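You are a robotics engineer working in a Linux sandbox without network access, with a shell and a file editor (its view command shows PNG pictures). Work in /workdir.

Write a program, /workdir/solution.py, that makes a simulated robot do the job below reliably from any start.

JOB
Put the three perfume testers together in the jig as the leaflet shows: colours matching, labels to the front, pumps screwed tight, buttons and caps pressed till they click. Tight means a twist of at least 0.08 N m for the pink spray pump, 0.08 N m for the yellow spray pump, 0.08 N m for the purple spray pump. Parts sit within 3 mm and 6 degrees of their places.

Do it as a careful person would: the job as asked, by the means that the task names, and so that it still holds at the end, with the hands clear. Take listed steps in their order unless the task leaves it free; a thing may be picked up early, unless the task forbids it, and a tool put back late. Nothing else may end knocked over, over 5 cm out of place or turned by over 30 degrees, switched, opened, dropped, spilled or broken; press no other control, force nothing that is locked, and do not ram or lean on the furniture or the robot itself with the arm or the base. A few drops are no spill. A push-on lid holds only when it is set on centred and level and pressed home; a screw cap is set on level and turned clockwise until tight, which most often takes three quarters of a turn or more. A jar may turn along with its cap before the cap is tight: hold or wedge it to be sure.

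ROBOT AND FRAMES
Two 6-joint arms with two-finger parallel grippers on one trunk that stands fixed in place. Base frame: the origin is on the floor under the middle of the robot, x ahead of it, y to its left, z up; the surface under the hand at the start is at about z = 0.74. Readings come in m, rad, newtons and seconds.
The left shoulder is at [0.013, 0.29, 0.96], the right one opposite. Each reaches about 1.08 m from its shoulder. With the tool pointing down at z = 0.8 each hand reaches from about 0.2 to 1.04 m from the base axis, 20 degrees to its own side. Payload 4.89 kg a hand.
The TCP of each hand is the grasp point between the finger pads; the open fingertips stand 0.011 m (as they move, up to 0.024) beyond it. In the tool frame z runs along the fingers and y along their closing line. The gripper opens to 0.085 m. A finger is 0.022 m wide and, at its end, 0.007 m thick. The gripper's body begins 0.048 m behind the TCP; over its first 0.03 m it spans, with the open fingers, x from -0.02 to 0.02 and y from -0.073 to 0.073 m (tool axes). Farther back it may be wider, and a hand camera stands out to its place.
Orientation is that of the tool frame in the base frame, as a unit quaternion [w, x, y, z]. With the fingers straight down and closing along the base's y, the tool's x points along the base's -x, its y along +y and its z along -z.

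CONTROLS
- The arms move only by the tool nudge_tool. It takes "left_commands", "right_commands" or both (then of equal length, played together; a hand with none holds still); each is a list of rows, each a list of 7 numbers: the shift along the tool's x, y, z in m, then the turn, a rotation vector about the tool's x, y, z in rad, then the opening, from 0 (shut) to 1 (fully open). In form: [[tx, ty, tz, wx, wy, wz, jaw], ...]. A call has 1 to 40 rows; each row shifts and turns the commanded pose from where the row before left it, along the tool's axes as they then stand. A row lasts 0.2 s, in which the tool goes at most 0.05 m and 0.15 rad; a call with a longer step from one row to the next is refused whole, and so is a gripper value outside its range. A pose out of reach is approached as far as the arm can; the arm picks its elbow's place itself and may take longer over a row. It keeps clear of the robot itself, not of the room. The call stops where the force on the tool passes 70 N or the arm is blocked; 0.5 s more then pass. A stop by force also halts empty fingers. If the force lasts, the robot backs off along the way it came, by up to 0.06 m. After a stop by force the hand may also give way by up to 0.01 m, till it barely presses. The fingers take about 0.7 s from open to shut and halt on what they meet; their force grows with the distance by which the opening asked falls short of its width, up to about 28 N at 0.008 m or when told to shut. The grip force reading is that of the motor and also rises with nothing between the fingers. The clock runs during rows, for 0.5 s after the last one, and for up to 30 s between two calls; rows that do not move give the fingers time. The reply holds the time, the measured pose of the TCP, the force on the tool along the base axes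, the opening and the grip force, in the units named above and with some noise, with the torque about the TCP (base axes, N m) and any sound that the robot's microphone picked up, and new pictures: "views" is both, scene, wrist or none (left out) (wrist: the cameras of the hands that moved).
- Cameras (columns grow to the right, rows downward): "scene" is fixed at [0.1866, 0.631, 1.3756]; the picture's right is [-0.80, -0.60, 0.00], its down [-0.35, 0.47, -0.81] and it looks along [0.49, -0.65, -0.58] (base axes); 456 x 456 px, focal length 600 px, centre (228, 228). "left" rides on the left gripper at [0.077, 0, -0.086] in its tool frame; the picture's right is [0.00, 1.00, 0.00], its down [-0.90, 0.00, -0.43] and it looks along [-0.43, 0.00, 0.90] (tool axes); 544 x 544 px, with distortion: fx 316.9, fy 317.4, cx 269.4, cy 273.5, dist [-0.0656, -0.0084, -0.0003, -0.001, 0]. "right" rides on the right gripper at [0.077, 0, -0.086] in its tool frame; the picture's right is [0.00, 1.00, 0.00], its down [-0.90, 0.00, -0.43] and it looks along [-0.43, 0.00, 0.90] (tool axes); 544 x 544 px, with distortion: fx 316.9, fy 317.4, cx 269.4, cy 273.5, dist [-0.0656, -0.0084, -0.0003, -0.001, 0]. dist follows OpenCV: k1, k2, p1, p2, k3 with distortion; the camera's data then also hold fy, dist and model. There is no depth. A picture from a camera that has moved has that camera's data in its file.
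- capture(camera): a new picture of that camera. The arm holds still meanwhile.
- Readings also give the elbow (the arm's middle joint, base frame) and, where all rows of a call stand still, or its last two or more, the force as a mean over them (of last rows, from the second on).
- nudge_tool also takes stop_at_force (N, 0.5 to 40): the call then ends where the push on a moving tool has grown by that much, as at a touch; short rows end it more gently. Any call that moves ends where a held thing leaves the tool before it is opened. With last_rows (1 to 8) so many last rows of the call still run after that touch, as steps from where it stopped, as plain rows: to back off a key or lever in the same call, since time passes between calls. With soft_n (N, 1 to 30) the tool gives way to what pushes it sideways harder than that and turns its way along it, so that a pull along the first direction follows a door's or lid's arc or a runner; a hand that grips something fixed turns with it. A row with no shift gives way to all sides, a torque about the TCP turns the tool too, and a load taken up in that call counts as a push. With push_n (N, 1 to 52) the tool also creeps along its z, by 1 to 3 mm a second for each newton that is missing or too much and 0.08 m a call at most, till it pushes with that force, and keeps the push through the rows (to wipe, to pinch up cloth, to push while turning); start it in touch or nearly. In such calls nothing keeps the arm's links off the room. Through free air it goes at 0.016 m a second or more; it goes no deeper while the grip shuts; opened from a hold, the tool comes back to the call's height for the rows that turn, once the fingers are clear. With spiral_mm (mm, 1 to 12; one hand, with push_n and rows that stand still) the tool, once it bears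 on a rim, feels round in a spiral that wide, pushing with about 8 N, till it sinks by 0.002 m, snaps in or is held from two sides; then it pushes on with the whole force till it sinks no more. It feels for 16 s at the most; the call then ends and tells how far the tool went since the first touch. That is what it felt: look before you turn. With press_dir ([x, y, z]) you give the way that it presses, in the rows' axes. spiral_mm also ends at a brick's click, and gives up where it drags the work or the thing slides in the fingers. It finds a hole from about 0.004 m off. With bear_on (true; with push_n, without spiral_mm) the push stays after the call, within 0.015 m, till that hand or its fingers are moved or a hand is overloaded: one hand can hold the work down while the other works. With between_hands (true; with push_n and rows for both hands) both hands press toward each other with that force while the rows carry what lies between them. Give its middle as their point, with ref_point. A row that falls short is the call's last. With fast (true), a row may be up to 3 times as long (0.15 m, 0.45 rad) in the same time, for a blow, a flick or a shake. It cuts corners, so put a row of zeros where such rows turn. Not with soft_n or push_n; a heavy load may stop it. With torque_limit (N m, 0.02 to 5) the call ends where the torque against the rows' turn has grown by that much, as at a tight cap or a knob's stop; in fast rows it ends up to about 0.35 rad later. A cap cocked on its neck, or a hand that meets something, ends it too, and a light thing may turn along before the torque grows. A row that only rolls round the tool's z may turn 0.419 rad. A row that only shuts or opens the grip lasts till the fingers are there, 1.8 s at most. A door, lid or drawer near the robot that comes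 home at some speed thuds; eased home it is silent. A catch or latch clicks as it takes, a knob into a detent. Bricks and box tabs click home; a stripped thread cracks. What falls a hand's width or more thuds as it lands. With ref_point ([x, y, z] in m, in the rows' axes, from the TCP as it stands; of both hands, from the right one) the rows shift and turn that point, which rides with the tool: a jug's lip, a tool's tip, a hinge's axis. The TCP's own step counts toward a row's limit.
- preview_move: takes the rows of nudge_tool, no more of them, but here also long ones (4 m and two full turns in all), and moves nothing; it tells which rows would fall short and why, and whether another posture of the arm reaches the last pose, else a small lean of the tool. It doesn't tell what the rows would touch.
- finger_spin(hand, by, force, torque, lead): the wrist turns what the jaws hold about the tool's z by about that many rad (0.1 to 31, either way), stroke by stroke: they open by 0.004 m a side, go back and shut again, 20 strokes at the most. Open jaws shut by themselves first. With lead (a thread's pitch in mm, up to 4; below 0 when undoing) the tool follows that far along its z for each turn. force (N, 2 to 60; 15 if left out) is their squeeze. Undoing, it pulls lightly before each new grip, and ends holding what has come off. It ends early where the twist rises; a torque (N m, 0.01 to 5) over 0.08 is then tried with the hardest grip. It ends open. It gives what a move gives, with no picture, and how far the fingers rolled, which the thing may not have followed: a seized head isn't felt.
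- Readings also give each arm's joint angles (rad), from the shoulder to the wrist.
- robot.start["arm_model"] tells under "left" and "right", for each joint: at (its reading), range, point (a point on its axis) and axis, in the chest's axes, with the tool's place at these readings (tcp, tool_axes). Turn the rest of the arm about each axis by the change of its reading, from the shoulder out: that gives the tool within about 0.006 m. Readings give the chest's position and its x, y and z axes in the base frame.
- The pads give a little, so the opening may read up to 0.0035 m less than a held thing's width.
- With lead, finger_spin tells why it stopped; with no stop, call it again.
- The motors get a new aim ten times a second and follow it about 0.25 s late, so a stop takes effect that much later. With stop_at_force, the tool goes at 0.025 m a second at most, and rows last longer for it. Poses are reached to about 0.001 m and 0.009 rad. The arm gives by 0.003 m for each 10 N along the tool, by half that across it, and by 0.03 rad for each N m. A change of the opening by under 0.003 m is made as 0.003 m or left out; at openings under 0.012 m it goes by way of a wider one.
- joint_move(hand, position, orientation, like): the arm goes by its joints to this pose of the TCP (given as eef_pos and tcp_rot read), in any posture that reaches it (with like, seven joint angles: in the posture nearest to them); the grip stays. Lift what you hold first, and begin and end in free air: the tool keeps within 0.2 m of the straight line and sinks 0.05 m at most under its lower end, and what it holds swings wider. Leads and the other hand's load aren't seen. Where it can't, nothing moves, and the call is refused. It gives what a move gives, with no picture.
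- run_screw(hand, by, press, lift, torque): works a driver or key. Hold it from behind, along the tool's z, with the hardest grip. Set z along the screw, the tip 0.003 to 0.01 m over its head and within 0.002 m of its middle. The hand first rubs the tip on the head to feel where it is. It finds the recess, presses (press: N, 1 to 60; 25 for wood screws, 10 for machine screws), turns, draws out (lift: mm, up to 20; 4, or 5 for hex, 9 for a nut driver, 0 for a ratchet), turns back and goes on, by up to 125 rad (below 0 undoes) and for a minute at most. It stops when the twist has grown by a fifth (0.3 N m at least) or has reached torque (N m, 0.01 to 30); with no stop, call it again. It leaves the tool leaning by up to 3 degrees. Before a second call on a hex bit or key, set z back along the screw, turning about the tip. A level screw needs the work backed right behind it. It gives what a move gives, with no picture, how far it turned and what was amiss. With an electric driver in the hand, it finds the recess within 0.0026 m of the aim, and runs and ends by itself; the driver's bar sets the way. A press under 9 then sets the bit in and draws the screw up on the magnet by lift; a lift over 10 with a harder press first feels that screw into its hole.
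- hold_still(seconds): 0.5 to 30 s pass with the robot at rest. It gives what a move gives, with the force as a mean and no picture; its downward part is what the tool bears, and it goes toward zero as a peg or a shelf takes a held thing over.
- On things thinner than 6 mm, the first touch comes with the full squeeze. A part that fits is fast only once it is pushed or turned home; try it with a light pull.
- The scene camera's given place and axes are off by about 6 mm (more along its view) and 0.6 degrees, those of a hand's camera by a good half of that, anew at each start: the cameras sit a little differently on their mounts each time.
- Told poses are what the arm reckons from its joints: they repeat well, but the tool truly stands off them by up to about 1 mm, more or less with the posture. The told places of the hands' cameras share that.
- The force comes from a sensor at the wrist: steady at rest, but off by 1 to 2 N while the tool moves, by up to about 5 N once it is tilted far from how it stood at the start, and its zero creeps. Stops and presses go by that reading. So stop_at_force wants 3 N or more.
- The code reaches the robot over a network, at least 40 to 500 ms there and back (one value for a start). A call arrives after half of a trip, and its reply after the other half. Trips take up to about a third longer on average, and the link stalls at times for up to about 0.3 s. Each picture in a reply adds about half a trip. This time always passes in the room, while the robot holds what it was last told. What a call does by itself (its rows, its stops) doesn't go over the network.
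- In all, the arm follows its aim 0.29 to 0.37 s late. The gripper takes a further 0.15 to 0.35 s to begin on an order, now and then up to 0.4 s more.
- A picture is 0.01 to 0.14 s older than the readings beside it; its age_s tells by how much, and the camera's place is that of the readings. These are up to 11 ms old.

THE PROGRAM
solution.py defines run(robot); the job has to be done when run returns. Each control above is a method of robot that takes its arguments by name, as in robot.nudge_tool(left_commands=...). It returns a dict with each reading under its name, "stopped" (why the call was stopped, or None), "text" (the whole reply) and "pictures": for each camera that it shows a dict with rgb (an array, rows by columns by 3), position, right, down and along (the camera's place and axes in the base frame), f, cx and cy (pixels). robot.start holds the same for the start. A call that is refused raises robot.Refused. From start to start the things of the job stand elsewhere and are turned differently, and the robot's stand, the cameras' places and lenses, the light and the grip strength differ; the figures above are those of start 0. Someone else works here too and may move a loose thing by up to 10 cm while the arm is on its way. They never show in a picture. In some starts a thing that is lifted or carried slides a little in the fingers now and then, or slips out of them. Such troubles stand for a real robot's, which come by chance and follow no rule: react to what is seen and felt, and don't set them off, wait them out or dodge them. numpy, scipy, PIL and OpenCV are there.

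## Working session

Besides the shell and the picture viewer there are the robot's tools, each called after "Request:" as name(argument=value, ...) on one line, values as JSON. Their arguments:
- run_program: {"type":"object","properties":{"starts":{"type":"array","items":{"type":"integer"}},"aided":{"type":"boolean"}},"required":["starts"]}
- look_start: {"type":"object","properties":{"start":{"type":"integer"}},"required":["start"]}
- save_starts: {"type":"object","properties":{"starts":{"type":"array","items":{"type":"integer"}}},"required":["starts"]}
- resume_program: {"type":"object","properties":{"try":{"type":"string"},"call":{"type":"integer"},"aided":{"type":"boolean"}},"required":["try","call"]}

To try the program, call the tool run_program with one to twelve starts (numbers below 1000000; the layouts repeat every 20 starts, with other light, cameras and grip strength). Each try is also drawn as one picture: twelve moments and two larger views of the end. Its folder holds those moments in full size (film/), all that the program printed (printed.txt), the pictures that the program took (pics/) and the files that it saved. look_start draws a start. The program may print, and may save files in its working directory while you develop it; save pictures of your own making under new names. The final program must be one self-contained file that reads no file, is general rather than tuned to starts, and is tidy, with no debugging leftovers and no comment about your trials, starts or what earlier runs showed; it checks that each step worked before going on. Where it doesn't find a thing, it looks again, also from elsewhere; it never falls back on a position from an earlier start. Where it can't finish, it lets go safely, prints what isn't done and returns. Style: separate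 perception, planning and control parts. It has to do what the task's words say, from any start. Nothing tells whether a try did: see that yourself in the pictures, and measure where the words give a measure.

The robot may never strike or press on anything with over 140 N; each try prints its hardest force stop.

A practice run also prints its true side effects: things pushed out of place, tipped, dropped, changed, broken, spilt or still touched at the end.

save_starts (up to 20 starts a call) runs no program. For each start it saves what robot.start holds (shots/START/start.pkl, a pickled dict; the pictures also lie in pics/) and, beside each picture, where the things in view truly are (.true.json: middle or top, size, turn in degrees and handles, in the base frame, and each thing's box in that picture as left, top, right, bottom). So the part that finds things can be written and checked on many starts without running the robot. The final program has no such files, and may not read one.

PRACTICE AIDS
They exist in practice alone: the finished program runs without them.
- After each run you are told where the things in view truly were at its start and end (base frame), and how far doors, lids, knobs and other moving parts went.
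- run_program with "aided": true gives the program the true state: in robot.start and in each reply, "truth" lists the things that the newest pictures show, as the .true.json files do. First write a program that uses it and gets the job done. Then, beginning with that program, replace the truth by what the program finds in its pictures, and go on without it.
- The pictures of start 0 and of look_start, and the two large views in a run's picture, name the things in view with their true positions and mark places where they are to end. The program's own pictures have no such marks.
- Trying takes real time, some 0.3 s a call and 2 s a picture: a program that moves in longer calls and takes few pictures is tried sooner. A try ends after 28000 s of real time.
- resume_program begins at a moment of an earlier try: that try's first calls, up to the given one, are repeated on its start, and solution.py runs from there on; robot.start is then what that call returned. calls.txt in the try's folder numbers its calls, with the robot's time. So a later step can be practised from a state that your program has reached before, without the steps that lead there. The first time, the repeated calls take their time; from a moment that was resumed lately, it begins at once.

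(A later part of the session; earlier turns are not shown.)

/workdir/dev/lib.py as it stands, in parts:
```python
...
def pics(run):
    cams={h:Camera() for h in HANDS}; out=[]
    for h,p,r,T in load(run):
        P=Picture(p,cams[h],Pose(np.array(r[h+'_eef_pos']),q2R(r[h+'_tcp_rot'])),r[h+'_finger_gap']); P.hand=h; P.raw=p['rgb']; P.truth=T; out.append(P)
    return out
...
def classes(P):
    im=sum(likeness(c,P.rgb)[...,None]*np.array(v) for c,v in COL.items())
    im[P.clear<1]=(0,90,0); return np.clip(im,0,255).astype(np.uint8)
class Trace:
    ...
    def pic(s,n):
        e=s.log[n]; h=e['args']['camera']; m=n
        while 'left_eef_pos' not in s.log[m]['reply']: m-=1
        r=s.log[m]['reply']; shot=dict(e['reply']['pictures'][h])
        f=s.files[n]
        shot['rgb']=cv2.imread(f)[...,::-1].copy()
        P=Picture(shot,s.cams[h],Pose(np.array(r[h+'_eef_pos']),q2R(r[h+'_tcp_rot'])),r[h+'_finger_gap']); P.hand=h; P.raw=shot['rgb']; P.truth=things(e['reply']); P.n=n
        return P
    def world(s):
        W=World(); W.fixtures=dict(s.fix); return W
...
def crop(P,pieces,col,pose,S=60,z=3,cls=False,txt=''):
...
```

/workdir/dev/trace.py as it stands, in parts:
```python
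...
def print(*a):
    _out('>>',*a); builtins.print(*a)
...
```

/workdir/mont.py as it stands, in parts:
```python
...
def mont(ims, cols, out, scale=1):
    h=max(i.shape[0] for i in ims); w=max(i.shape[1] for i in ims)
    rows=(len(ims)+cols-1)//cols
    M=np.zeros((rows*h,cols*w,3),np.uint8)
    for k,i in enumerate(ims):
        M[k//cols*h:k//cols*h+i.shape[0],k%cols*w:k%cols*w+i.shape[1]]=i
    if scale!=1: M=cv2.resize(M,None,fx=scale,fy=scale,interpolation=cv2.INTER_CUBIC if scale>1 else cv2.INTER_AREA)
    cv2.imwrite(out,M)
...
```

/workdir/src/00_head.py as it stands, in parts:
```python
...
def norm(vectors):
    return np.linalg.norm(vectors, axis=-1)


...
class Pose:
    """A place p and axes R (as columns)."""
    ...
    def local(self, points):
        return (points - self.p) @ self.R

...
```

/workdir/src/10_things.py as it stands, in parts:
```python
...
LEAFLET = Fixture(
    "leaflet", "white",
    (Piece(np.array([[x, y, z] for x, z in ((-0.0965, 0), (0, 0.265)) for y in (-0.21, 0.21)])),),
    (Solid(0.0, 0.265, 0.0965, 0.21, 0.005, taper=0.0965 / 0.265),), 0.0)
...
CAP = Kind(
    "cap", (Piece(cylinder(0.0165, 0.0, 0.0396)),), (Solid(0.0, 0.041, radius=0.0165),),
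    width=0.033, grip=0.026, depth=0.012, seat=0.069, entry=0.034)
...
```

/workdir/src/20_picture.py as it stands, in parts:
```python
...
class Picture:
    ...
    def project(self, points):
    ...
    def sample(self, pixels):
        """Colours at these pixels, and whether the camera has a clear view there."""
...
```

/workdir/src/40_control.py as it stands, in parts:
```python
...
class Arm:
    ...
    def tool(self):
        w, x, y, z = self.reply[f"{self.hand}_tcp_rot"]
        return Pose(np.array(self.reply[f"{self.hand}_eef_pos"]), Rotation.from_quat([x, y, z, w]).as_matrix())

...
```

```bash
cd /workdir && ls runs; cat runs/010_start0/out.txt | cut -c1-220; cat dev/t_a.py dev/data.py mont.py
```

```text
002_start19
003_start0
004_start0
004_start20
005_start0
006_start0
007_start0
008_start0
009_start1
009_start10
009_start2
009_start3
009_start4
009_start5
009_start6
009_start7
009_start8
009_start9
010_start0
010_start1
010_start3
[47 88s] jig [0.6497 0.0001 0.74  ] -0.0006
[47 88s] pump block [ 0.7912 -0.2762  0.74  ] 0.1589
[47 88s] leaflet [ 0.9789 -0.096   0.74  ] 0.0326
[47 88s] seat left [4.354  0.4905 2.5815] [ 0.4406 -4.2661  0.6584]
[47 88s] seat right [ 1.0698 -0.904  -0.6201] [0.8912 2.6444 9.3088]
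[47 88s]    bottle of the pink tester [0.569 0.193 0.74 ] err [-0.2 -0.1  0. ] tilt 0/0 dyaw 91
[47 88s]    bottle of the yellow tester [0.794 0.074 0.74 ] err [ 0.2 -0.3  0. ] tilt 0/0 dyaw -1
[47 88s]    bottle of the purple tester [0.736 0.217 0.74 ] err [ 0.2 -0.3  0. ] tilt 0/0 dyaw 90
[47 88s]    pump of the pink tester [ 0.79  -0.273  0.802] err [ 0.6 -0.2  0. ] tilt 0/0
[47 88s]    pump of the yellow tester [ 0.798 -0.331  0.802] err [0.2 0.4 0. ] tilt 0/0
[47 88s]    pump of the purple tester None no truth
[47 88s]    button of the pink tester [ 0.538 -0.098  0.74 ] err [0.3 0.1 0. ] tilt 0/0
[47 88s]    button of the yellow tester [ 0.674 -0.193  0.74 ] err [-0.3 -0.2  0. ] tilt 0/0
[47 88s]    button of the purple tester [ 0.513 -0.271  0.74 ] err [ 0.2 -0.1  0. ] tilt 0/0
[47 88s]    cap of the pink tester [0.573 0.303 0.74 ] err [-0.1 -0.3  0.5] tilt 0/0
[47 88s]    cap of the yellow tester [0.644 0.381 0.756] err [ 0.7 -0.6  0.5] tilt 90/90 dyaw 0
[47 88s]    cap of the purple tester [0.649 0.203 0.756] err [-0.6  0.1  0.5] tilt 90/90 dyaw 179
[49 95s] grasp pink bottle left [ 0.5688  0.1929  0.792  -0.2494  0.    ] 0.06 None
[51 97s] hover pink bottle err [ 0.3 -0.3  0. ] tilt 0/0 dyaw 0
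[53 98s] hover pink bottle err [ 0.  -0.5  0. ] tilt 0/0 dyaw -0
[57 103s] last pink bottle err [ 0.4 -0.6  0. ] tilt 0/0 dyaw -0
[59 105s] shut pink bottle [[ 0.3 -0.  52. ] -0.1 err [ 0.1 -0.2  0. ] tilt 0/0 dyaw -0]
[61 107s] held pink bottle [[ 0.3 -0.  52. ] -0.1 err [-0.3 -0.2 -0.1] tilt 0/1 dyaw -0] [[-0.5 -0.6 52.4] -0.2 err [ 0.4 -1.  -0.5] tilt 1/1 dyaw -0]
[63 109s] held pink bottle [[ 0.3 -0.  52. ] -0.1 err [-0.3  0.1  0.1] tilt 0/0 dyaw -1] [[-0.4 -0.3 52.4] -0.2 err [ 0.4 -0.2 -0.3] tilt 0/0 dyaw -1]
[65 112s] touch pink bottle 0.0 None
[68 115s] done pink bottle err [-0.2  0.1  0. ] tilt 0/0 dyaw -0
[68 115s] grasp yellow bottle left [ 0.7942  0.0737  0.792  -1.5284  0.    ] 0.06 None
[70 119s] hover yellow bottle err [-0.5 -0.5  0. ] tilt 0/0 dyaw 0
[73 121s] hover yellow bottle err [-0.3 -0.4  0. ] tilt 0/0 dyaw 1
[77 126s] last yellow bottle err [-0.5 -0.5  0. ] tilt 0/0 dyaw 1
[79 128s] shut yellow bottle [[ 0.1 -0.1 52.3] -0.0 err [ 0.2 -0.5 -0. ] tilt 0/0 dyaw -0]
[81 130s] held yellow bottle [[ 0.1 -0.1 52.3] -0.0 err [0.3 0.1 0.7] tilt 0/0 dyaw -0] [[-1.  -1.1 52.8] 0.2 err [-0.6 -0.9  0.2] tilt 0/0 dyaw -0]
[83 132s] held yellow bottle [[ 0.1 -0.1 52.3] -0.0 err [-0.4 -0.4  0.6] tilt 0/0 dyaw 0] [[-1.5 -1.  53.1] 0.4 err [-1.3 -1.6 -0.2] tilt 1/0 dyaw 0]
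[86 137s] touch yellow bottle 0.0003 None
[89 140s] done yellow bottle err [-0.3  0.1  0. ] tilt 0/0 dyaw -0
[89 140s] grasp purple bottle left [0.7362 0.2167 0.792  0.4186 0.    ] 0.06 None
[91 145s] hover purple bottle err [ 0.6 -0.4  0. ] tilt 0/0 dyaw -1
[93 146s] hover purple bottle err [ 0.7 -0.5  0. ] tilt 0/0 dyaw -0
[99 152s] last purple bottle err [ 1.1 -0.5  0. ] tilt 0/0 dyaw -1
[101 154s] shut purple bottle [[ 0.1 -0.2 52.2] -0.2 err [-0.4 -0.5  0. ] tilt 0/0 dyaw -0]
[103 156s] held purple bottle [[ 0.1 -0.2 52.2] -0.2 err [-0.5 -0.4  0.1] tilt 1/0 dyaw -0] [[-1.3 -0.3 52.8] 0.0 err [ 0.8 -0.  -0.5] tilt 0/0 dyaw -0]
[105 160s] held purple bottle [[ 0.1 -0.2 52.2] -0.2 err [ 0.4 -0.6 -0.1] tilt 0/0 dyaw -0] [[-1.7 -0.1 52.8] 0.2 err [ 0.4  1.  -0.7] tilt 0/0 dyaw -0]
[107 163s] touch purple bottle 0.0001 None
[110 166s] done purple bottle err [-0.3  0.1  0. ] tilt 0/0 dyaw -0
[110 166s] grasp pink pump right [ 0.7896 -0.2732  0.8285  0.2241  0.    ] 0.045 None
[113 176s] hover pink pump err [ 1.1 -0.4  0. ] tilt 0/0
[117 179s] hover pink pump err [ 0.9 -0.6  0. ] tilt 0/0
[121 183s] last pink pump err [ 1.2 -0.   0. ] tilt 0/0
[123 186s] shut pink pump [[-0.3 -0.  26.8] 0.1 err [0.9 0.4 0. ] tilt 0/0]
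[125 187s] held pink pump [[-0.3 -0.  26.8] 0.1 err [ 1.   0.2 -0.2] tilt 0/0] [[-0.4 -0.1 26.7] 0.5 err [ 1.2  0.1 -0.1] tilt 0/0]
[127 191s] held pink pump [[-0.3 -0.  26.8] 0.1 err [ 0.6  1.  -0.2] tilt 0/0] [[-0.3 -0.7 27. ] 0.4 err [ 1.   0.5 -0.4] tilt 1/0]
[127 191s] sight pink pump [ 0.0008  0.0002 -0.061 ]
[131 198s] touch pink pump 0.0036 None
[134 260s]    ! finger_spin ['stopped: the twist at the wrist rose to the torque asked for']
[134 260s] spin pink pump 12.531 the twist at the wrist rose to the torque asked for [-0.0011  0.0001 -0.0026]
[136 262s] done pink pump err [ 0.6  0.3 -0. ] tilt 0/0
[136 262s] grasp yellow pump right [ 0.7982 -0.3306  0.8285  0.0155  0.    ] 0.045 None
[138 266s] hover yellow pump err [0.7 0.3 0. ] tilt 0/0
[140 267s] hover yellow pump err [0.6 0.2 0. ] tilt 0/0
[144 272s] last yellow pump err [0.5 0.3 0. ] tilt 0/0
[146 274s] shut yellow pump [[-0.2  0.  27.2] 0.3 err [0.6 0.1 0. ] tilt 0/0]
[148 276s] held yellow pump [[-0.2  0.  27.2] 0.3 err [ 0.2  0.2 -0.4] tilt 0/0] [[-0.5 -0.4 27.2] -0.1 err [ 0.5 -0.2 -0.4] tilt 0/0]
[150 279s] held yellow pump [[-0.2  0.  27.2] 0.3 err [ 0.7  1.  -0.5] tilt 0/0] [[-0.3 -0.2 27.8] -0.5 err [ 0.7  0.8 -1.1] tilt 1/0]
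[150 279s] sight yellow pump [-0.      0.0005 -0.061 ]
[154 286s] touch yellow pump 0.0039 None
[158 349s]    ! finger_spin ['stopped: the twist at the wrist rose to the torque asked for']
[158 349s] spin yellow pump 12.706 the twist at the wrist rose to the torque asked for [ 0.0005 -0.0004 -0.003 ]
[160 351s] done yellow pump err [-0.3  0.6 -0. ] tilt 0/0
[178 381s] grasp purple pump right [ 0.7813 -0.2159  0.8285 -0.0322  0.    ] 0.045 None
[180 384s] hover purple pump err [ 0.5 -0.1  0. ] tilt 0/0
[182 385s] hover purple pump err [ 0.8 -0.   0. ] tilt 0/0
[186 390s] last purple pump err [ 0.2 -0.2  0. ] tilt 0/0
[188 392s] shut purple pump [[-0.3  0.  26.4] -0.1 err [ 0.8 -0.2  0. ] tilt 0/0]
[190 394s] held purple pump [[-0.3  0.  26.4] -0.1 err [1.3 0.1 0.2] tilt 0/0] [[-0.   0.1 26.6] -0.5 err [ 0.9  0.1 -0. ] tilt 0/0]
[192 396s] held purple pump [[-0.3  0.  26.4] -0.1 err [ 0.4  0.7 -0.7] tilt 0/0] [[-0.3 -0.2 26.6] -0.8 err [ 0.3  0.5 -0.9] tilt 1/0]
[192 396s] sight purple pump [ 0.0006  0.0003 -0.061 ]
[194 401s] touch purple pump 0.004 None
[197 463s]    ! finger_spin ['stopped: the twist at the wrist rose to the torque asked for']
[197 463s] spin purple pump 12.444 the twist at the wrist rose to the torque asked for [-0.0004 -0.0001 -0.0032]
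[199 465s] done purple pump err [ 0.3  0.3 -0. ] tilt 0/0
[199 465s] grasp pink button right [ 0.5383 -0.0979  0.7665  0.2382  0.    ] 0.035 None
[201 468s] hover pink button err [0.8 0.1 0. ] tilt 0/0
[203 469s] hover pink button err [1.  0.1 0. ] tilt 0/0
[207 474s] last pink button err [1.4 0.2 0. ] tilt 0/0
[209 475s] shut pink button [[ 0.1 -0.  26.7] 0.2 err [ 0.   0.9 -0. ] tilt 0/0]
[211 477s] held pink button [[ 0.1 -0.  26.7] 0.2 err [ 0.7  0.1 -0. ] tilt 0/0] [[-0.2 -0.5 27.3] 0.6 err [ 1.1 -0.3 -0.6] tilt 0/0]
[213 479s] held pink button [[ 0.1 -0.  26.7] 0.2 err [0.8 0.5 0.3] tilt 0/0] [[-0.1 -0.6 27.1] 0.4 err [ 1.3  0.1 -0.1] tilt 0/0]
[213 479s] sight pink button None
[218 485s] touch pink button -0.0001 snap
[221 488s] done pink button err [-0.2  0.1  0. ] tilt 0/0
[221 488s] grasp yellow button right [ 0.6737 -0.1932  0.7665  0.275   0.    ] 0.035 None
[223 491s] hover yellow button err [ 0.7 -0.2  0. ] tilt 0/0
[225 492s] hover yellow button err [ 0.5 -0.   0. ] tilt 0/0
[229 497s] last yellow button err [1.  0.1 0. ] tilt 0/0
[231 498s] shut yellow button [[-0.2  0.  25.9] 0.5 err [0.6 0.8 0. ] tilt 0/0]
[233 500s] held yellow button [[-0.2  0.  25.9] 0.5 err [ 0.5  0.6 -0.3] tilt 0/0] [[-0.8 -0.7 26.2] 0.8 err [ 1.2  0.  -0.6] tilt 1/0]
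[235 503s] held yellow button [[-0.2  0.  25.9] 0.5 err [0.7 0.5 0.1] tilt 0/0] [[-0.7 -0.7 26. ] 0.7 err [ 1.5  0.1 -0.1] tilt 0/0]
[235 503s] sight yellow button [ 0.0009 -0.0002 -0.02  ]
[240 508s] touch yellow button 0.0039 snap
[243 511s] done yellow button err [ 0.6 -0.2  0. ] tilt 0/0
[243 511s] grasp purple button right [ 0.5132 -0.2711  0.7665  0.0208  0.    ] 0.035 None
[245 515s] hover purple button err [ 0.9 -0.3  0. ] tilt 0/0
[247 516s] hover purple button err [ 1.  -0.4  0. ] tilt 0/0
[251 521s] last purple button err [ 1.3 -0.2  0. ] tilt 0/0
[253 522s] shut purple button [[ 0.5 -0.  27.1] -0.3 err [ 1.   0.1 -0. ] tilt 0/0]
[255 524s] held purple button [[ 0.5 -0.  27.1] -0.3 err [1.4 0.1 0.3] tilt 0/0] [[ 0.4 -0.4 27.2] -0.1 err [ 1.5 -0.3  0.2] tilt 0/0]
[257 527s] held purple button [[ 0.5 -0.  27.1] -0.3 err [1.2 0.5 0.2] tilt 0/0] [[ 0.8 -0.4 27.3] -0.3 err [ 1. -0. -0.] tilt 0/0]
[257 527s] sight purple button None
[263 533s] touch purple button 0.0001 snap
[266 536s] done purple button err [-0.3  0.1  0. ] tilt 0/0
[266 536s] grasp pink cap left [ 0.5729  0.3027  0.7769 -0.0855  0.    ] 0.053 None
[269 544s] hover pink cap err [ 0.4 -0.5  0.5] tilt 0/0
[271 545s] hover pink cap err [ 0.4 -0.5  0.5] tilt 0/0
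[275 549s] last pink cap err [ 0.8 -0.4  0.5] tilt 0/0
[277 552s] shut pink cap [[-0.6  0.1 37.3] 0.2 err [ 0.4  0.3 -0.5] tilt 0/0]
[279 553s] held pink cap [[-0.6  0.1 37.3] 0.2 err [ 0.7  0.  -0.2] tilt 0/0] [[-0.1 -0.5 36.9] 1.2 err [-0.1 -0.5  0.2] tilt 1/0]
[281 556s] held pink cap [[-0.6  0.1 37.3] 0.2 err [ 0.2  0.3 -0.1] tilt 0/0] [[-0.2 -0.7 37.3] -0.5 err [-0.2 -0.5 -0.1] tilt 1/0]
[281 556s] sight pink cap [-0.0004 -0.0011  0.02  ]
[283 559s] touch pink cap 0.0153 None
[286 562s] held pink cap [[-0.6  0.1 37.3] 0.2 err [0.7 0.3 0.4] tilt 0/0] [[-0.1 -0.4 37.4] -0.6 err [ 0.4 -0.2  0.3] tilt 1/0]
[286 562s] sight pink cap [-0.0006 -0.0008  0.02  ]
[288 566s] touch pink cap 0.015 None
[291 569s] held pink cap [[-0.6  0.1 37.3] 0.2 err [0.4 0.2 0.8] tilt 1/0] [[ 0.1 -0.5 37.3] -0.3 err [-0.2 -0.3  0.8] tilt 1/0]
[291 569s] sight pink cap [-0.0005 -0.001   0.02  ]
[293 572s] touch pink cap 0.0142 None
[294 574s] >> cap of the pink tester: it would not go in
[296 576s] held pink cap [[-0.6  0.1 37.3] 0.2 err [ 0.8 -0.   0.2] tilt 0/0] [[-0.5 -0.8 36.9] 1.1 err [ 0.  -0.6  0.6] tilt 1/0]
[299 582s] grasp pink cap left [ 0.5199  0.0599  0.7769 -0.5108  0.    ] 0.053 None
[301 583s] hover pink cap err [ 0.5 -0.5  0.5] tilt 0/0
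[303 584s] hover pink cap err [ 0.3 -0.3  0.5] tilt 0/0
[307 589s] last pink cap err [ 0.8 -0.8  0.5] tilt 0/0
[309 591s] shut pink cap [[-0.3  0.1 36.1] 0.1 err [ 0.2 -0.4 -0.5] tilt 0/0]
[311 593s] held pink cap [[-0.3  0.1 36.1] 0.1 err [ 0.4 -0.4 -0.2] tilt 0/0] [[-0.5 -0.6 35.2] 0.9 err [ 0.  -1.   0.7] tilt 1/0]
[313 595s] held pink cap [[-0.3  0.1 36.1] 0.1 err [ 0.5 -0.4  0.2] tilt 1/1] [[-0.1 -0.4 35.4] 0.1 err [ 0.1 -0.9  0.9] tilt 1/1]
[313 595s] sight pink cap [-0.0006 -0.001   0.02  ]
[315 599s] touch pink cap 0.0013 None
[316 600s] push pink cap 0.0001 snap
[319 603s] done pink cap err [-0.8 -1.  -0.5] tilt 0/0
[323 616s] relief yellow cap [np.float64(0.124483573436737), np.float64(0.6864536261558533)]
[323 616s] grasp yellow cap left [0.6485 0.376  0.7685 2.3797 0.79  ] 0.053 None
[325 623s] hover yellow cap err [-1.5  2.3  0.5] tilt 90/90 dyaw 179
[327 624s] hover yellow cap err [-1.1  2.1  0.5] tilt 90/90 dyaw 180
[331 628s] last yellow cap err [-0.9  1.7  0.5] tilt 90/90 dyaw 180
[333 630s] shut yellow cap [[16.  -0.1 32.6] -44.5 err [-2.   2.2 -0.5] tilt 90/90 dyaw -88]
[335 632s] held yellow cap [[16.  -0.1 32.6] -44.5 err [-1.9  2.2 -0.4] tilt 90/90 dyaw -88] [[15.6 -0.3 33. ] -42.5 err [-1.8  2.3 -0.3] tilt 88/90 dyaw -88]
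[337 638s] held yellow cap [[16.  -0.1 32.6] -44.5 err [-0.   0.6  2.4] tilt 0/1] [[16.6 -0.5 34.7] -41.5 err [-0.   0.2  0.5] tilt 3/1]
[337 638s] sight yellow cap [-0.0005 -0.0004  0.02  ]
[339 642s] touch yellow cap 0.0036 None
[342 645s] held yellow cap [[16.  -0.1 32.6] -44.5 err [-0.   0.3  2. ] tilt 0/1] [[16.6 -0.4 34.5] -41.6 err [-0.1  0.1  0.2] tilt 3/1]
[342 645s] sight yellow cap [-0.0007 -0.0002  0.02  ]
[344 649s] touch yellow cap 0.0037 None
[347 652s] held yellow cap [[16.  -0.1 32.6] -44.5 err [-0.4  0.3  2.1] tilt 0/0] [[16.7 -0.5 34.7] -41.6 err [-0.4 -0.   0.1] tilt 3/0]
[347 652s] sight yellow cap [-0.0013 -0.0003  0.02  ]
[349 656s] touch yellow cap 0.0036 None
[350 658s] >> cap of the yellow tester: it would not go in
[352 660s] held yellow cap [[16.  -0.1 32.6] -44.5 err [ 0.3 -0.1  2. ] tilt 0/0] [[16.2 -0.9 35.3] -40.9 err [ 0.4 -1.1 -0.1] tilt 4/0]
[355 665s] grasp yellow cap right [0.5201 0.0001 0.7769 0.5234 0.    ] 0.053 None
[358 674s] hover yellow cap err [ 0.9 -0.2  0.5] tilt 0/0
[360 675s] hover yellow cap err [ 0.8 -0.1  0.5] tilt 0/0
[364 680s] last yellow cap err [1.  0.2 0.5] tilt 0/0
[366 682s] shut yellow cap [[ 0.5  0.1 36.9] -0.4 err [ 0.9  0.7 -0.5] tilt 0/0]
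[368 684s] held yellow cap [[ 0.5  0.1 36.9] -0.4 err [0.4 0.7 0.5] tilt 1/1] [[ 0.1 -0.3 36.8] 0.5 err [0.6 0.3 0.6] tilt 0/1]
[370 686s] held yellow cap [[ 0.5  0.1 36.9] -0.4 err [ 0.9  0.9 -0.1] tilt 0/1] [[-0.1  0.  36.8] -0.0 err [ 1.3  1.  -0. ] tilt 1/1]
[370 686s] sight yellow cap [ 0.0001 -0.0004  0.02  ]
[372 690s] touch yellow cap 0.0014 None
[373 691s] push yellow cap 0.0002 snap
[376 694s] done yellow cap err [-0.2 -0.3 -0.5] tilt 0/0
[381 709s] relief purple cap [np.float64(1.185557789802551), np.float64(0.10200320243835459)]
[381 709s] grasp purple cap left [0.6379 0.2354 0.7685 1.8934 0.79  ] 0.053 None
[383 712s] hover purple cap err [-0.7  2.3  0.5] tilt 90/90 dyaw 179
[385 713s] hover purple cap err [-0.7  1.9  0.5] tilt 90/90 dyaw 179
[389 718s] last purple cap err [-0.9  1.7  0.5] tilt 90/90 dyaw 180
[391 720s] shut purple cap [[15.7  0.  33. ] -44.9 err [-0.3  2.  -0.5] tilt 90/90 dyaw -89]
[393 721s] held purple cap [[15.7  0.  33. ] -44.9 err [-1.2  2.5  0. ] tilt 90/90 dyaw -85] [[15.3 -0.2 33.4] -42.5 err [-0.9  2.5  0.4] tilt 88/90 dyaw -85]
[395 727s] held purple cap [[15.7  0.  33. ] -44.9 err [-0.1  0.2  1.9] tilt 0/1] [[16.7 -0.5 34.1] -41.7 err [-1.3 -0.3  0.4] tilt 3/1]
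[395 727s] sight purple cap [-0.0006 -0.0004  0.02  ]
[397 731s] touch purple cap 0.0033 None
[400 734s] held purple cap [[15.7  0.  33. ] -44.9 err [0.4 0.  2.2] tilt 0/0] [[16.8 -0.5 33.9] -42.2 err [-0.8 -0.5  0.8] tilt 3/0]
[400 734s] sight purple cap [-0.0012 -0.0007  0.02  ]
[402 737s] touch purple cap 0.0173 None
[405 740s] held purple cap [[15.7  0.  33. ] -44.9 err [0.  0.4 2.1] tilt 0/0] [[16.4 -0.5 34.4] -41.7 err [-0.6 -0.2  0.6] tilt 3/0]
[405 740s] sight purple cap [-0.001  -0.0008  0.02  ]
[407 743s] touch purple cap 0.017 None
[408 745s] >> cap of the purple tester: it would not go in
[410 748s] held purple cap [[15.7  0.  33. ] -44.9 err [-0.4  0.3  2.2] tilt 0/0] [[16.5 -0.8 34.4] -41.7 err [-1.4  0.   0.6] tilt 3/0]
[413 753s] grasp purple cap left [ 0.52    0.06    0.7769 -0.5248  0.    ] 0.053 None
[415 756s] hover purple cap err [ 0.6 -0.6  0.5] tilt 0/0
[417 757s] hover purple cap err [ 0.6 -0.4  0.5] tilt 0/0
[421 762s] last purple cap err [ 0.7 -0.6  0.5] tilt 0/0
[423 763s] shut purple cap [[ 0.1  0.  37. ] -0.1 err [ 0.8 -0.2 -0.5] tilt 0/0]
[425 765s] held purple cap [[ 0.1  0.  37. ] -0.1 err [0.9 0.1 0.4] tilt 0/0] [[ 0.2 -0.6 36.6] 1.0 err [ 0.2 -0.3  0.8] tilt 1/0]
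[427 768s] held purple cap [[ 0.1  0.  37. ] -0.1 err [ 1.1 -0.7  0.4] tilt 0/0] [[ 0.4 -0.6 36.4] 0.7 err [ 0.3 -1.   1. ] tilt 1/0]
[427 768s] sight purple cap [-0.0004 -0.0008  0.02  ]
[429 771s] touch purple cap 0.0011 None
[430 773s] push purple cap -0.0005 snap
[433 776s] done purple cap err [-0.7 -0.7  0.5] tilt 0/0
[434 781s] >> All three testers are together.
[434 781s] cpu 10
exec(open('dev/lib.py').read())
ims=[]
T=Trace('010_start1'); n=[x for x in T.notes if x[0]==80][0]
P=T.pic(80)
for c in(0,1): ims.append(crop(P,BOTTLE.pieces,'yellow',Pose(*n[4]),90,2,c))
T=Trace('010_start0'); W=T.world()
for k,col in((213,'pink'),(235,'yellow'),(257,'purple')):
    for c in(0,1): ims.append(crop(T.pic(k),PUMP.pieces,col,W.pocket(col,PUMP.seat),60,3,c))
for k,col in((281,'pink'),(337,'yellow')):
    for c in(0,1): ims.append(crop(T.pic(k),BUTTON.pieces,'white',W.pocket(col,BUTTON.seat),60,3,c))
for k in (63,105):
    n=[x for x in T.notes if x[0]==k][0]; P=T.pic(k)
    for c in(0,1): ims.append(crop(P,BOTTLE.pieces,n[3],P.tool@Pose(*n[5][0]),90,2,c))
mont(ims,4,'v/m.png')
import pickle, numpy as np
def load(run):
    """list of (hand, shot, readings); truth dict"""
    L=pickle.load(open(f'/workdir/runs/{run}/log.pkl','rb')); out=[]; last=L[0]
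    for r in L[1:]:
        if 'left_eef_pos' in r: last=r
        for h in('left','right'):
            if h in r['pictures']: out.append((h,r['pictures'][h],last,things(r)))
    return out
def things(r):
    t=r.get('truth') or []
    return t.get('things',[]) if isinstance(t,dict) else t
import cv2, numpy as np, sys
def mont(ims, cols, out, scale=1):
    h=max(i.shape[0] for i in ims); w=max(i.shape[1] for i in ims)
    rows=(len(ims)+cols-1)//cols
    M=np.zeros((rows*h,cols*w,3),np.uint8)
    for k,i in enumerate(ims):
        M[k//cols*h:k//cols*h+i.shape[0],k%cols*w:k%cols*w+i.shape[1]]=i
    if scale!=1: M=cv2.resize(M,None,fx=scale,fy=scale,interpolation=cv2.INTER_CUBIC if scale>1 else cv2.INTER_AREA)
    cv2.imwrite(out,M)
if __name__=='__main__':
    mont([cv2.imread(f) for f in sys.argv[4:]],int(sys.argv[2]),sys.argv[1],float(sys.argv[3]))
```

```bash
cd /workdir && cat > dev/t_b.py <<'EOF'
exec(open('dev/lib.py').read())
ims=[]
NAME={'rose':'pink','mimosa':'yellow','violet':'purple'}
for run in ('009_start1','009_start3','009_start5','009_start8'):
    Ps=pics(run)
    k=0
    for P in Ps:
        T=[t for t in P.truth if t['name']=='violet pump' or t['name'].endswith('pump') and 'violet' in t['name']]
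        if not T: continue
        c=np.array(T[0]['centre']); c[2]=0.81
        u=P.project(c)
        if u.min()<30 or u.max()>510: continue
        for cls in (0,1):
            im=cv2.getRectSubPix(classes(P) if cls else P.raw[...,::-1].copy(),(61,61),(float(u[0]),float(u[1])))
            ims.append(cv2.resize(im,None,fx=3,fy=3,interpolation=cv2.INTER_CUBIC))
        k+=1
        if k==4: break
    while len(ims)%8: ims.append(np.zeros((183,183,3),np.uint8))
mont(ims,8,'v/m.png')
print(Ps[0].truth[:3])
EOF
python3 dev/t_b.py
```

```text
Traceback (most recent call last):
  File "/workdir/dev/t_b.py", line 19, in <module>
    mont(ims,8,'v/m.png')
    ~~~~^^^^^^^^^^^^^^^^^
  File "/workdir/mont.py", line 3, in mont
    h=max(i.shape[0] for i in ims); w=max(i.shape[1] for i in ims)
ValueError: max() iterable argument is empty
```

View /workdir/v/m.png

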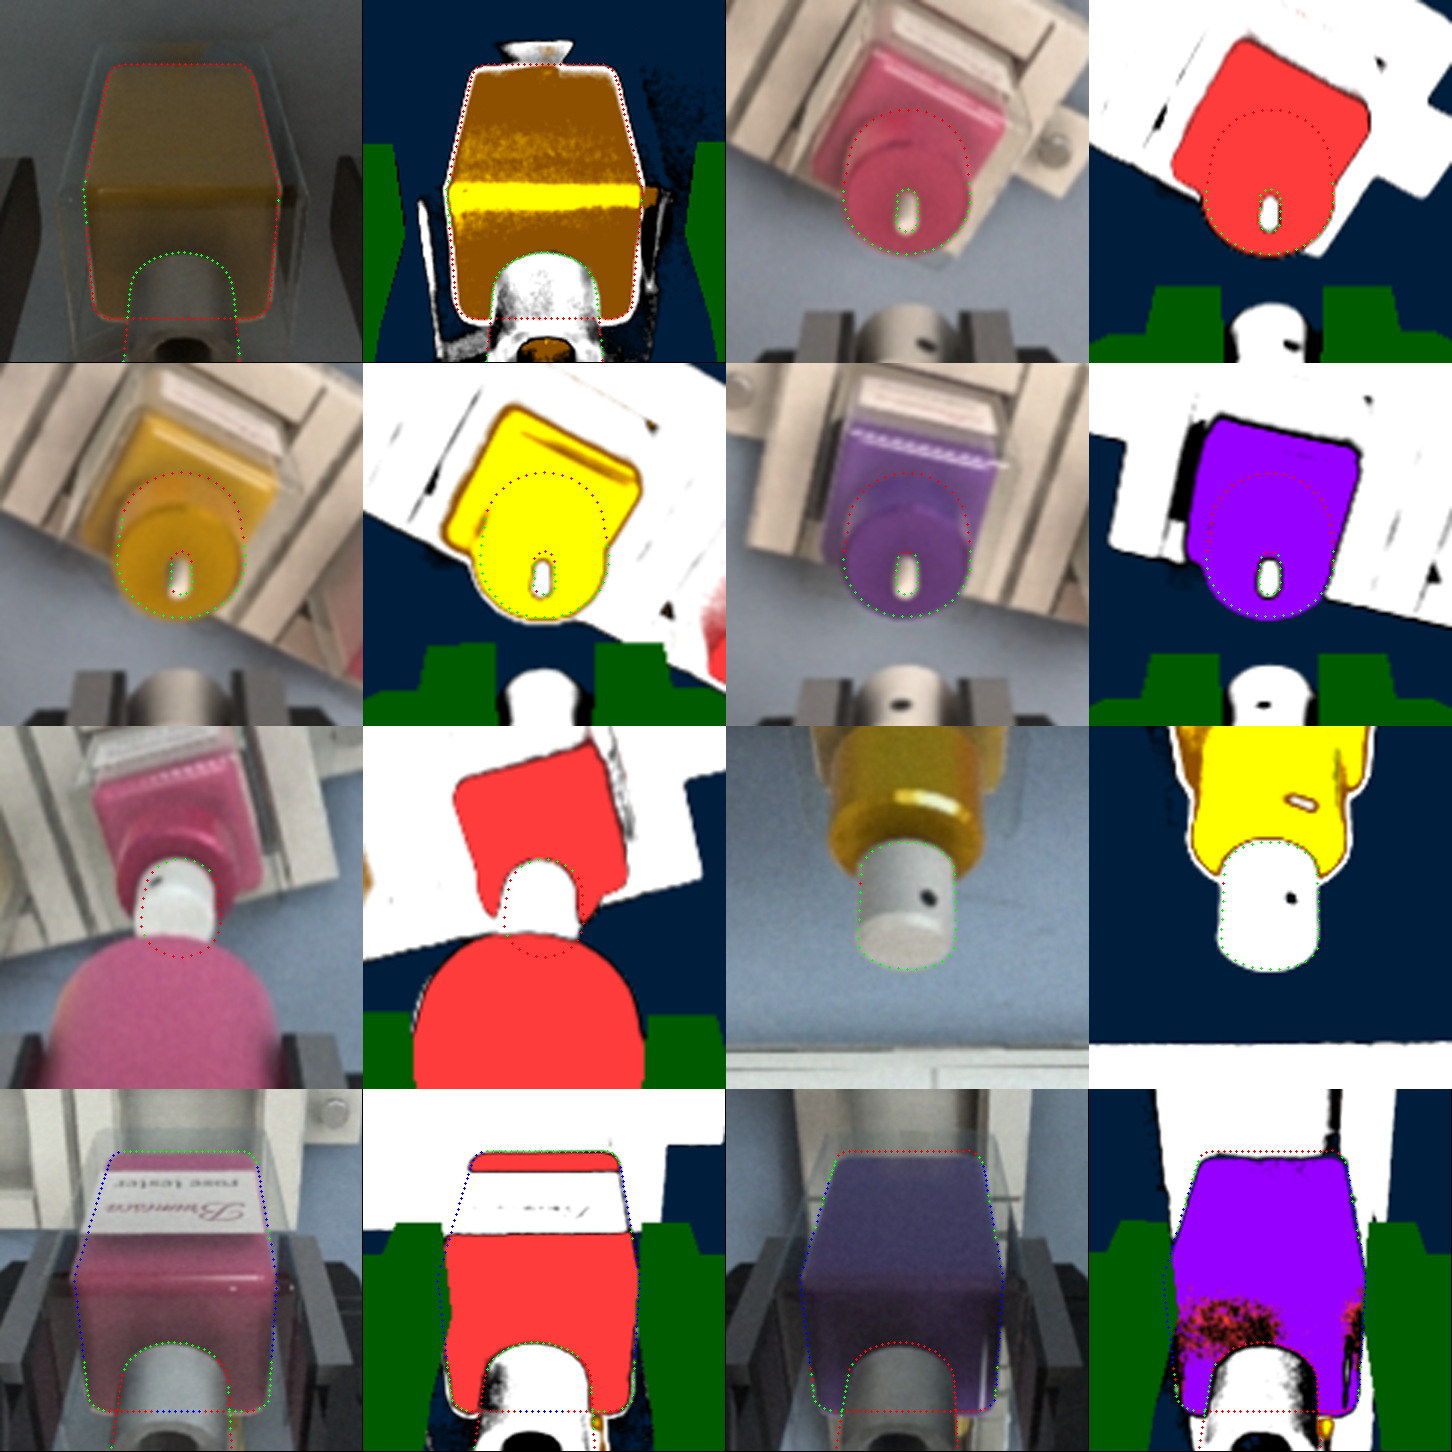

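```bash
cd /workdir && python3 - <<'EOF'
exec(open('dev/lib.py').read())
Ps=pics('009_start1')
for t in Ps[0].truth: print({k:v for k,v in t.items() if k!='box'})
print(len(Ps))
EOF
```

```text
{'name': 'rose tester bottle', 'centre': [0.772, 0.191, 0.777], 'size': [0.04, 0.04, 0.074], 'yaw': -173.0, 'tilt': 0, 'foot_top_z': [0.74, 0.814]}
{'name': 'mimosa tester bottle', 'centre': [0.688, 0.429, 0.777], 'size': [0.04, 0.04, 0.074], 'yaw': 136.0, 'tilt': 0, 'foot_top_z': [0.74, 0.814]}
{'name': 'violet tester bottle', 'centre': [0.747, 0.359, 0.777], 'size': [0.04, 0.04, 0.074], 'yaw': -13.0, 'tilt': 0, 'foot_top_z': [0.74, 0.814]}
{'name': 'pink spray pump', 'centre': [0.786, -0.311, 0.79], 'size': [0.025, 0.025, 0.076], 'yaw': -80.0, 'tilt': 0, 'foot_top_z': [0.752, 0.828]}
{'name': 'spray button', 'centre': [0.576, -0.152, 0.747], 'size': [0.015, 0.015, 0.014], 'yaw': -160.0, 'tilt': 0, 'foot_top_z': [0.74, 0.754]}
{'name': 'pink tester cap', 'centre': [0.637, 0.232, 0.76], 'size': [0.033, 0.033, 0.041], 'yaw': -87.0, 'tilt': 0, 'foot_top_z': [0.74, 0.781]}
{'name': 'yellow spray pump', 'centre': [0.797, -0.368, 0.79], 'size': [0.025, 0.025, 0.076], 'yaw': -80.0, 'tilt': 0, 'foot_top_z': [0.752, 0.828]}
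{'name': 'spray button', 'centre': [0.59, -0.328, 0.747], 'size': [0.015, 0.015, 0.014], 'yaw': -99.0, 'tilt': 0, 'foot_top_z': [0.74, 0.754]}
{'name': 'yellow tester cap', 'centre': [0.7, 0.271, 0.756], 'size': [0.033, 0.033, 0.041], 'yaw': -111.0, 'tilt': 90, 'foot_top_z': [0.74, 0.773]}
{'name': 'purple spray pump', 'centre': [0.776, -0.254, 0.79], 'size': [0.025, 0.025, 0.076], 'yaw': -80.0, 'tilt': 0, 'foot_top_z': [0.752, 0.828]}
{'name': 'spray button', 'centre': [0.663, -0.288, 0.747], 'size': [0.015, 0.015, 0.014], 'yaw': -156.0, 'tilt': 0, 'foot_top_z': [0.74, 0.754]}
{'name': 'purple tester cap', 'centre': [0.812, 0.012, 0.756], 'size': [0.033, 0.033, 0.041], 'yaw': 2.0, 'tilt': 90, 'foot_top_z': [0.74, 0.773]}
{'name': 'pump block', 'centre': [0.786, -0.311, 0.771], 'size': [0.174, 0.06, 0.062], 'yaw': -80.0, 'tilt': 0, 'foot_top_z': [0.74, 0.802]}
19
```

```bash
cd /workdir && sed -i "s/T=\[t for t in P.truth if .*/T=[t for t in P.truth if t['name']=='purple spray pump']/" dev/t_b.py && sed -i '/^print/d' dev/t_b.py && python3 dev/t_b.py
```

```text
(no output)
```

View /workdir/v/m.png

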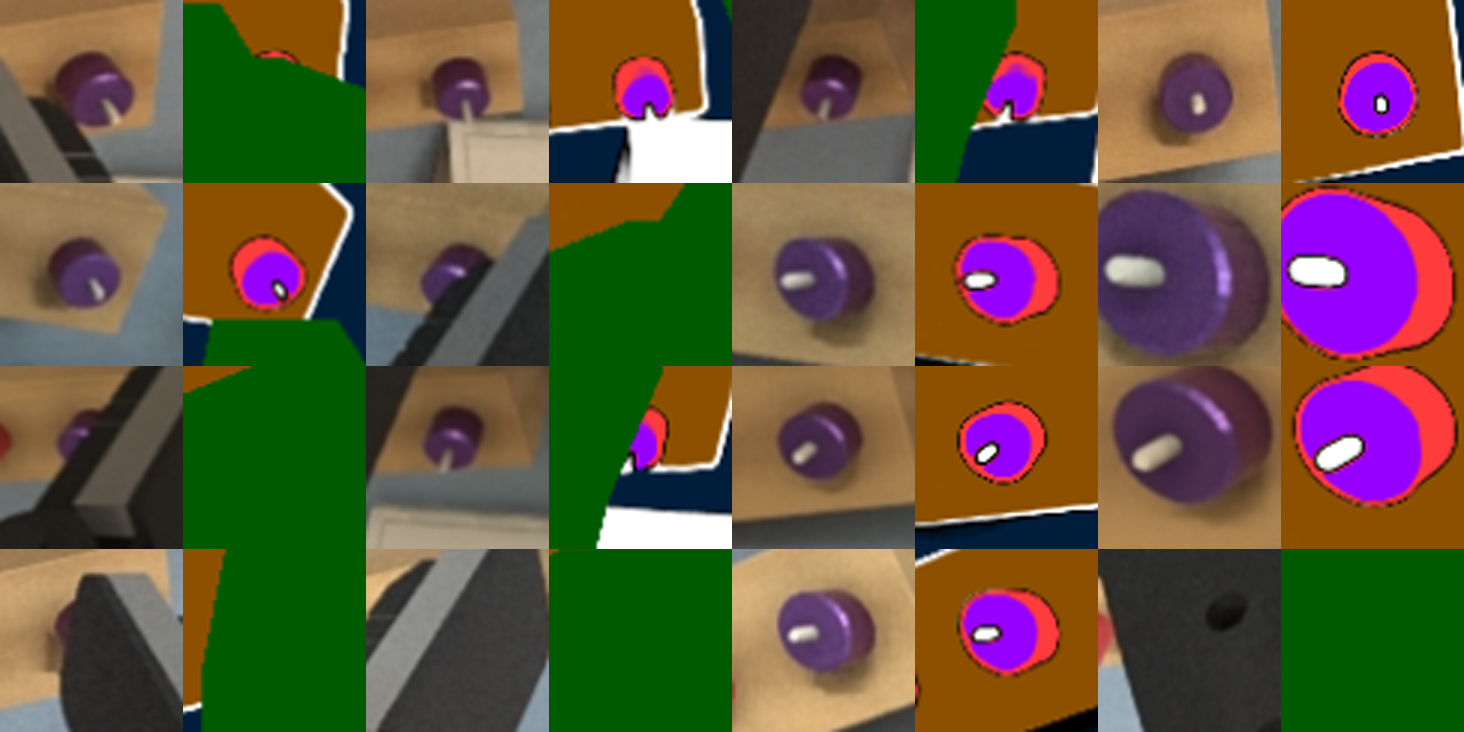

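```bash
cd /workdir && ls v | head -60; cat > dev/t_a.py <<'EOF'
exec(open('dev/lib.py').read())
ims=[]
T=Trace('010_start0'); W=T.world()
for k in (327,331,333,335,337,391,393,395,277,279,281,313):
    n=[x for x in T.notes if x[0]==k][0]; P=T.pic(k)
    pose=Pose(*n[5][0]); 
    if n[1] in('held','shut'): pose=P.tool@pose
    ims.append(crop(P,CAP.pieces,n[3],pose,90,2,0,f'{k} {n[1]}'))
mont(ims,4,'v/m.png')
EOF
python3 dev/t_a.py
```

```text
a.png
b.png
c.png
cal_004_start0_left.pkl
cal_004_start0_right.pkl
cal_004_start20_left.pkl
cal_004_start20_right.pkl
m.png
scenes.png
seats.pkl
```

View /workdir/v/m.png

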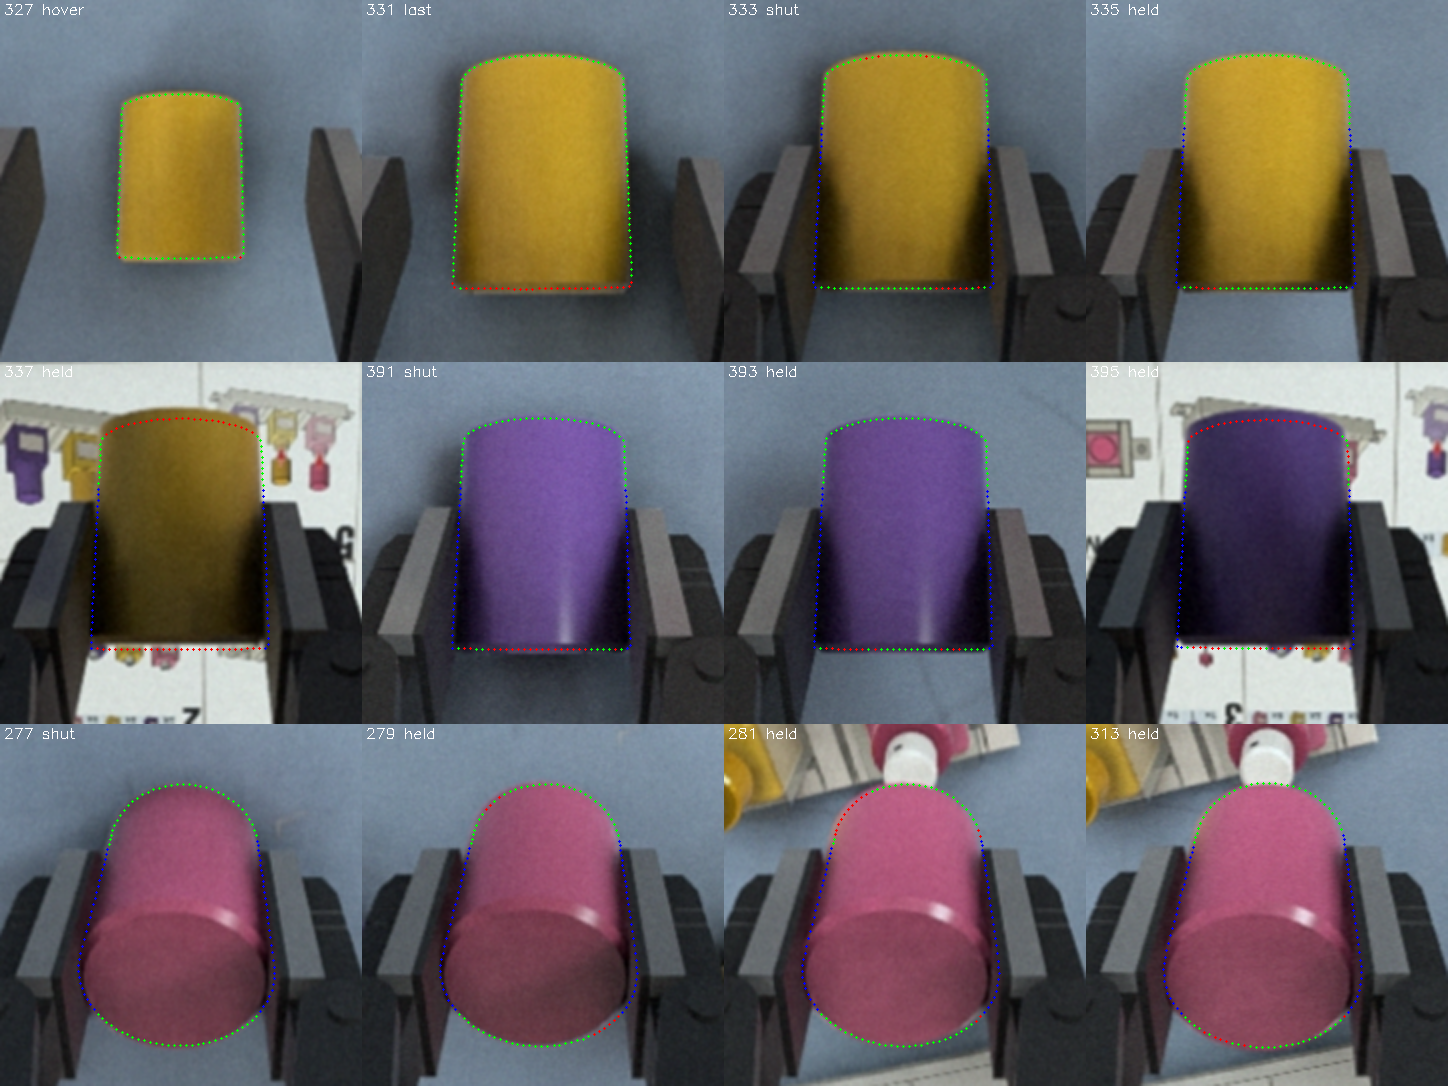

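```bash
cd /workdir && cat > dev/t_a.py <<'EOF'
exec(open('dev/lib.py').read())
T=Trace('010_start0'); W=T.world()
L=W.fixtures[LEAFLET]
u,v=np.meshgrid(np.linspace(0.21,-0.21,1260),np.linspace(1,0,846))
pts=L(np.stack([-0.0965*(1-v),u,0.265*v],-1))
acc=np.zeros(pts.shape,np.float32); best=np.zeros(pts.shape[:2])
for n in T.shots:
    P=T.pic(n); px=P.project(pts); loc=P.eye.local(pts)
    rgb,clear=P.sample(px)
    s=P.eye.p-pts; nrm=L.R@np.array([-0.265,0,0.0965]); nrm/=norm(nrm)
    q=clear*(loc[...,2]>0.05)*(s@nrm)/norm(s)**3*(px.min(-1)>2)*(px.max(-1)<541)
    if n>T.survey_n and P.gap<0.05:
        q*= (px[...,1]<230)
    m=q>best; acc[m]=rgb[m]/np.percentile(rgb[q>0],80) if m.any() else 0; best=np.maximum(best,q)
cv2.imwrite('v/m.png',np.clip(acc[...,::-1]*220,0,255).astype(np.uint8))
EOF
python3 dev/t_a.py
```

```text
(no output)
```

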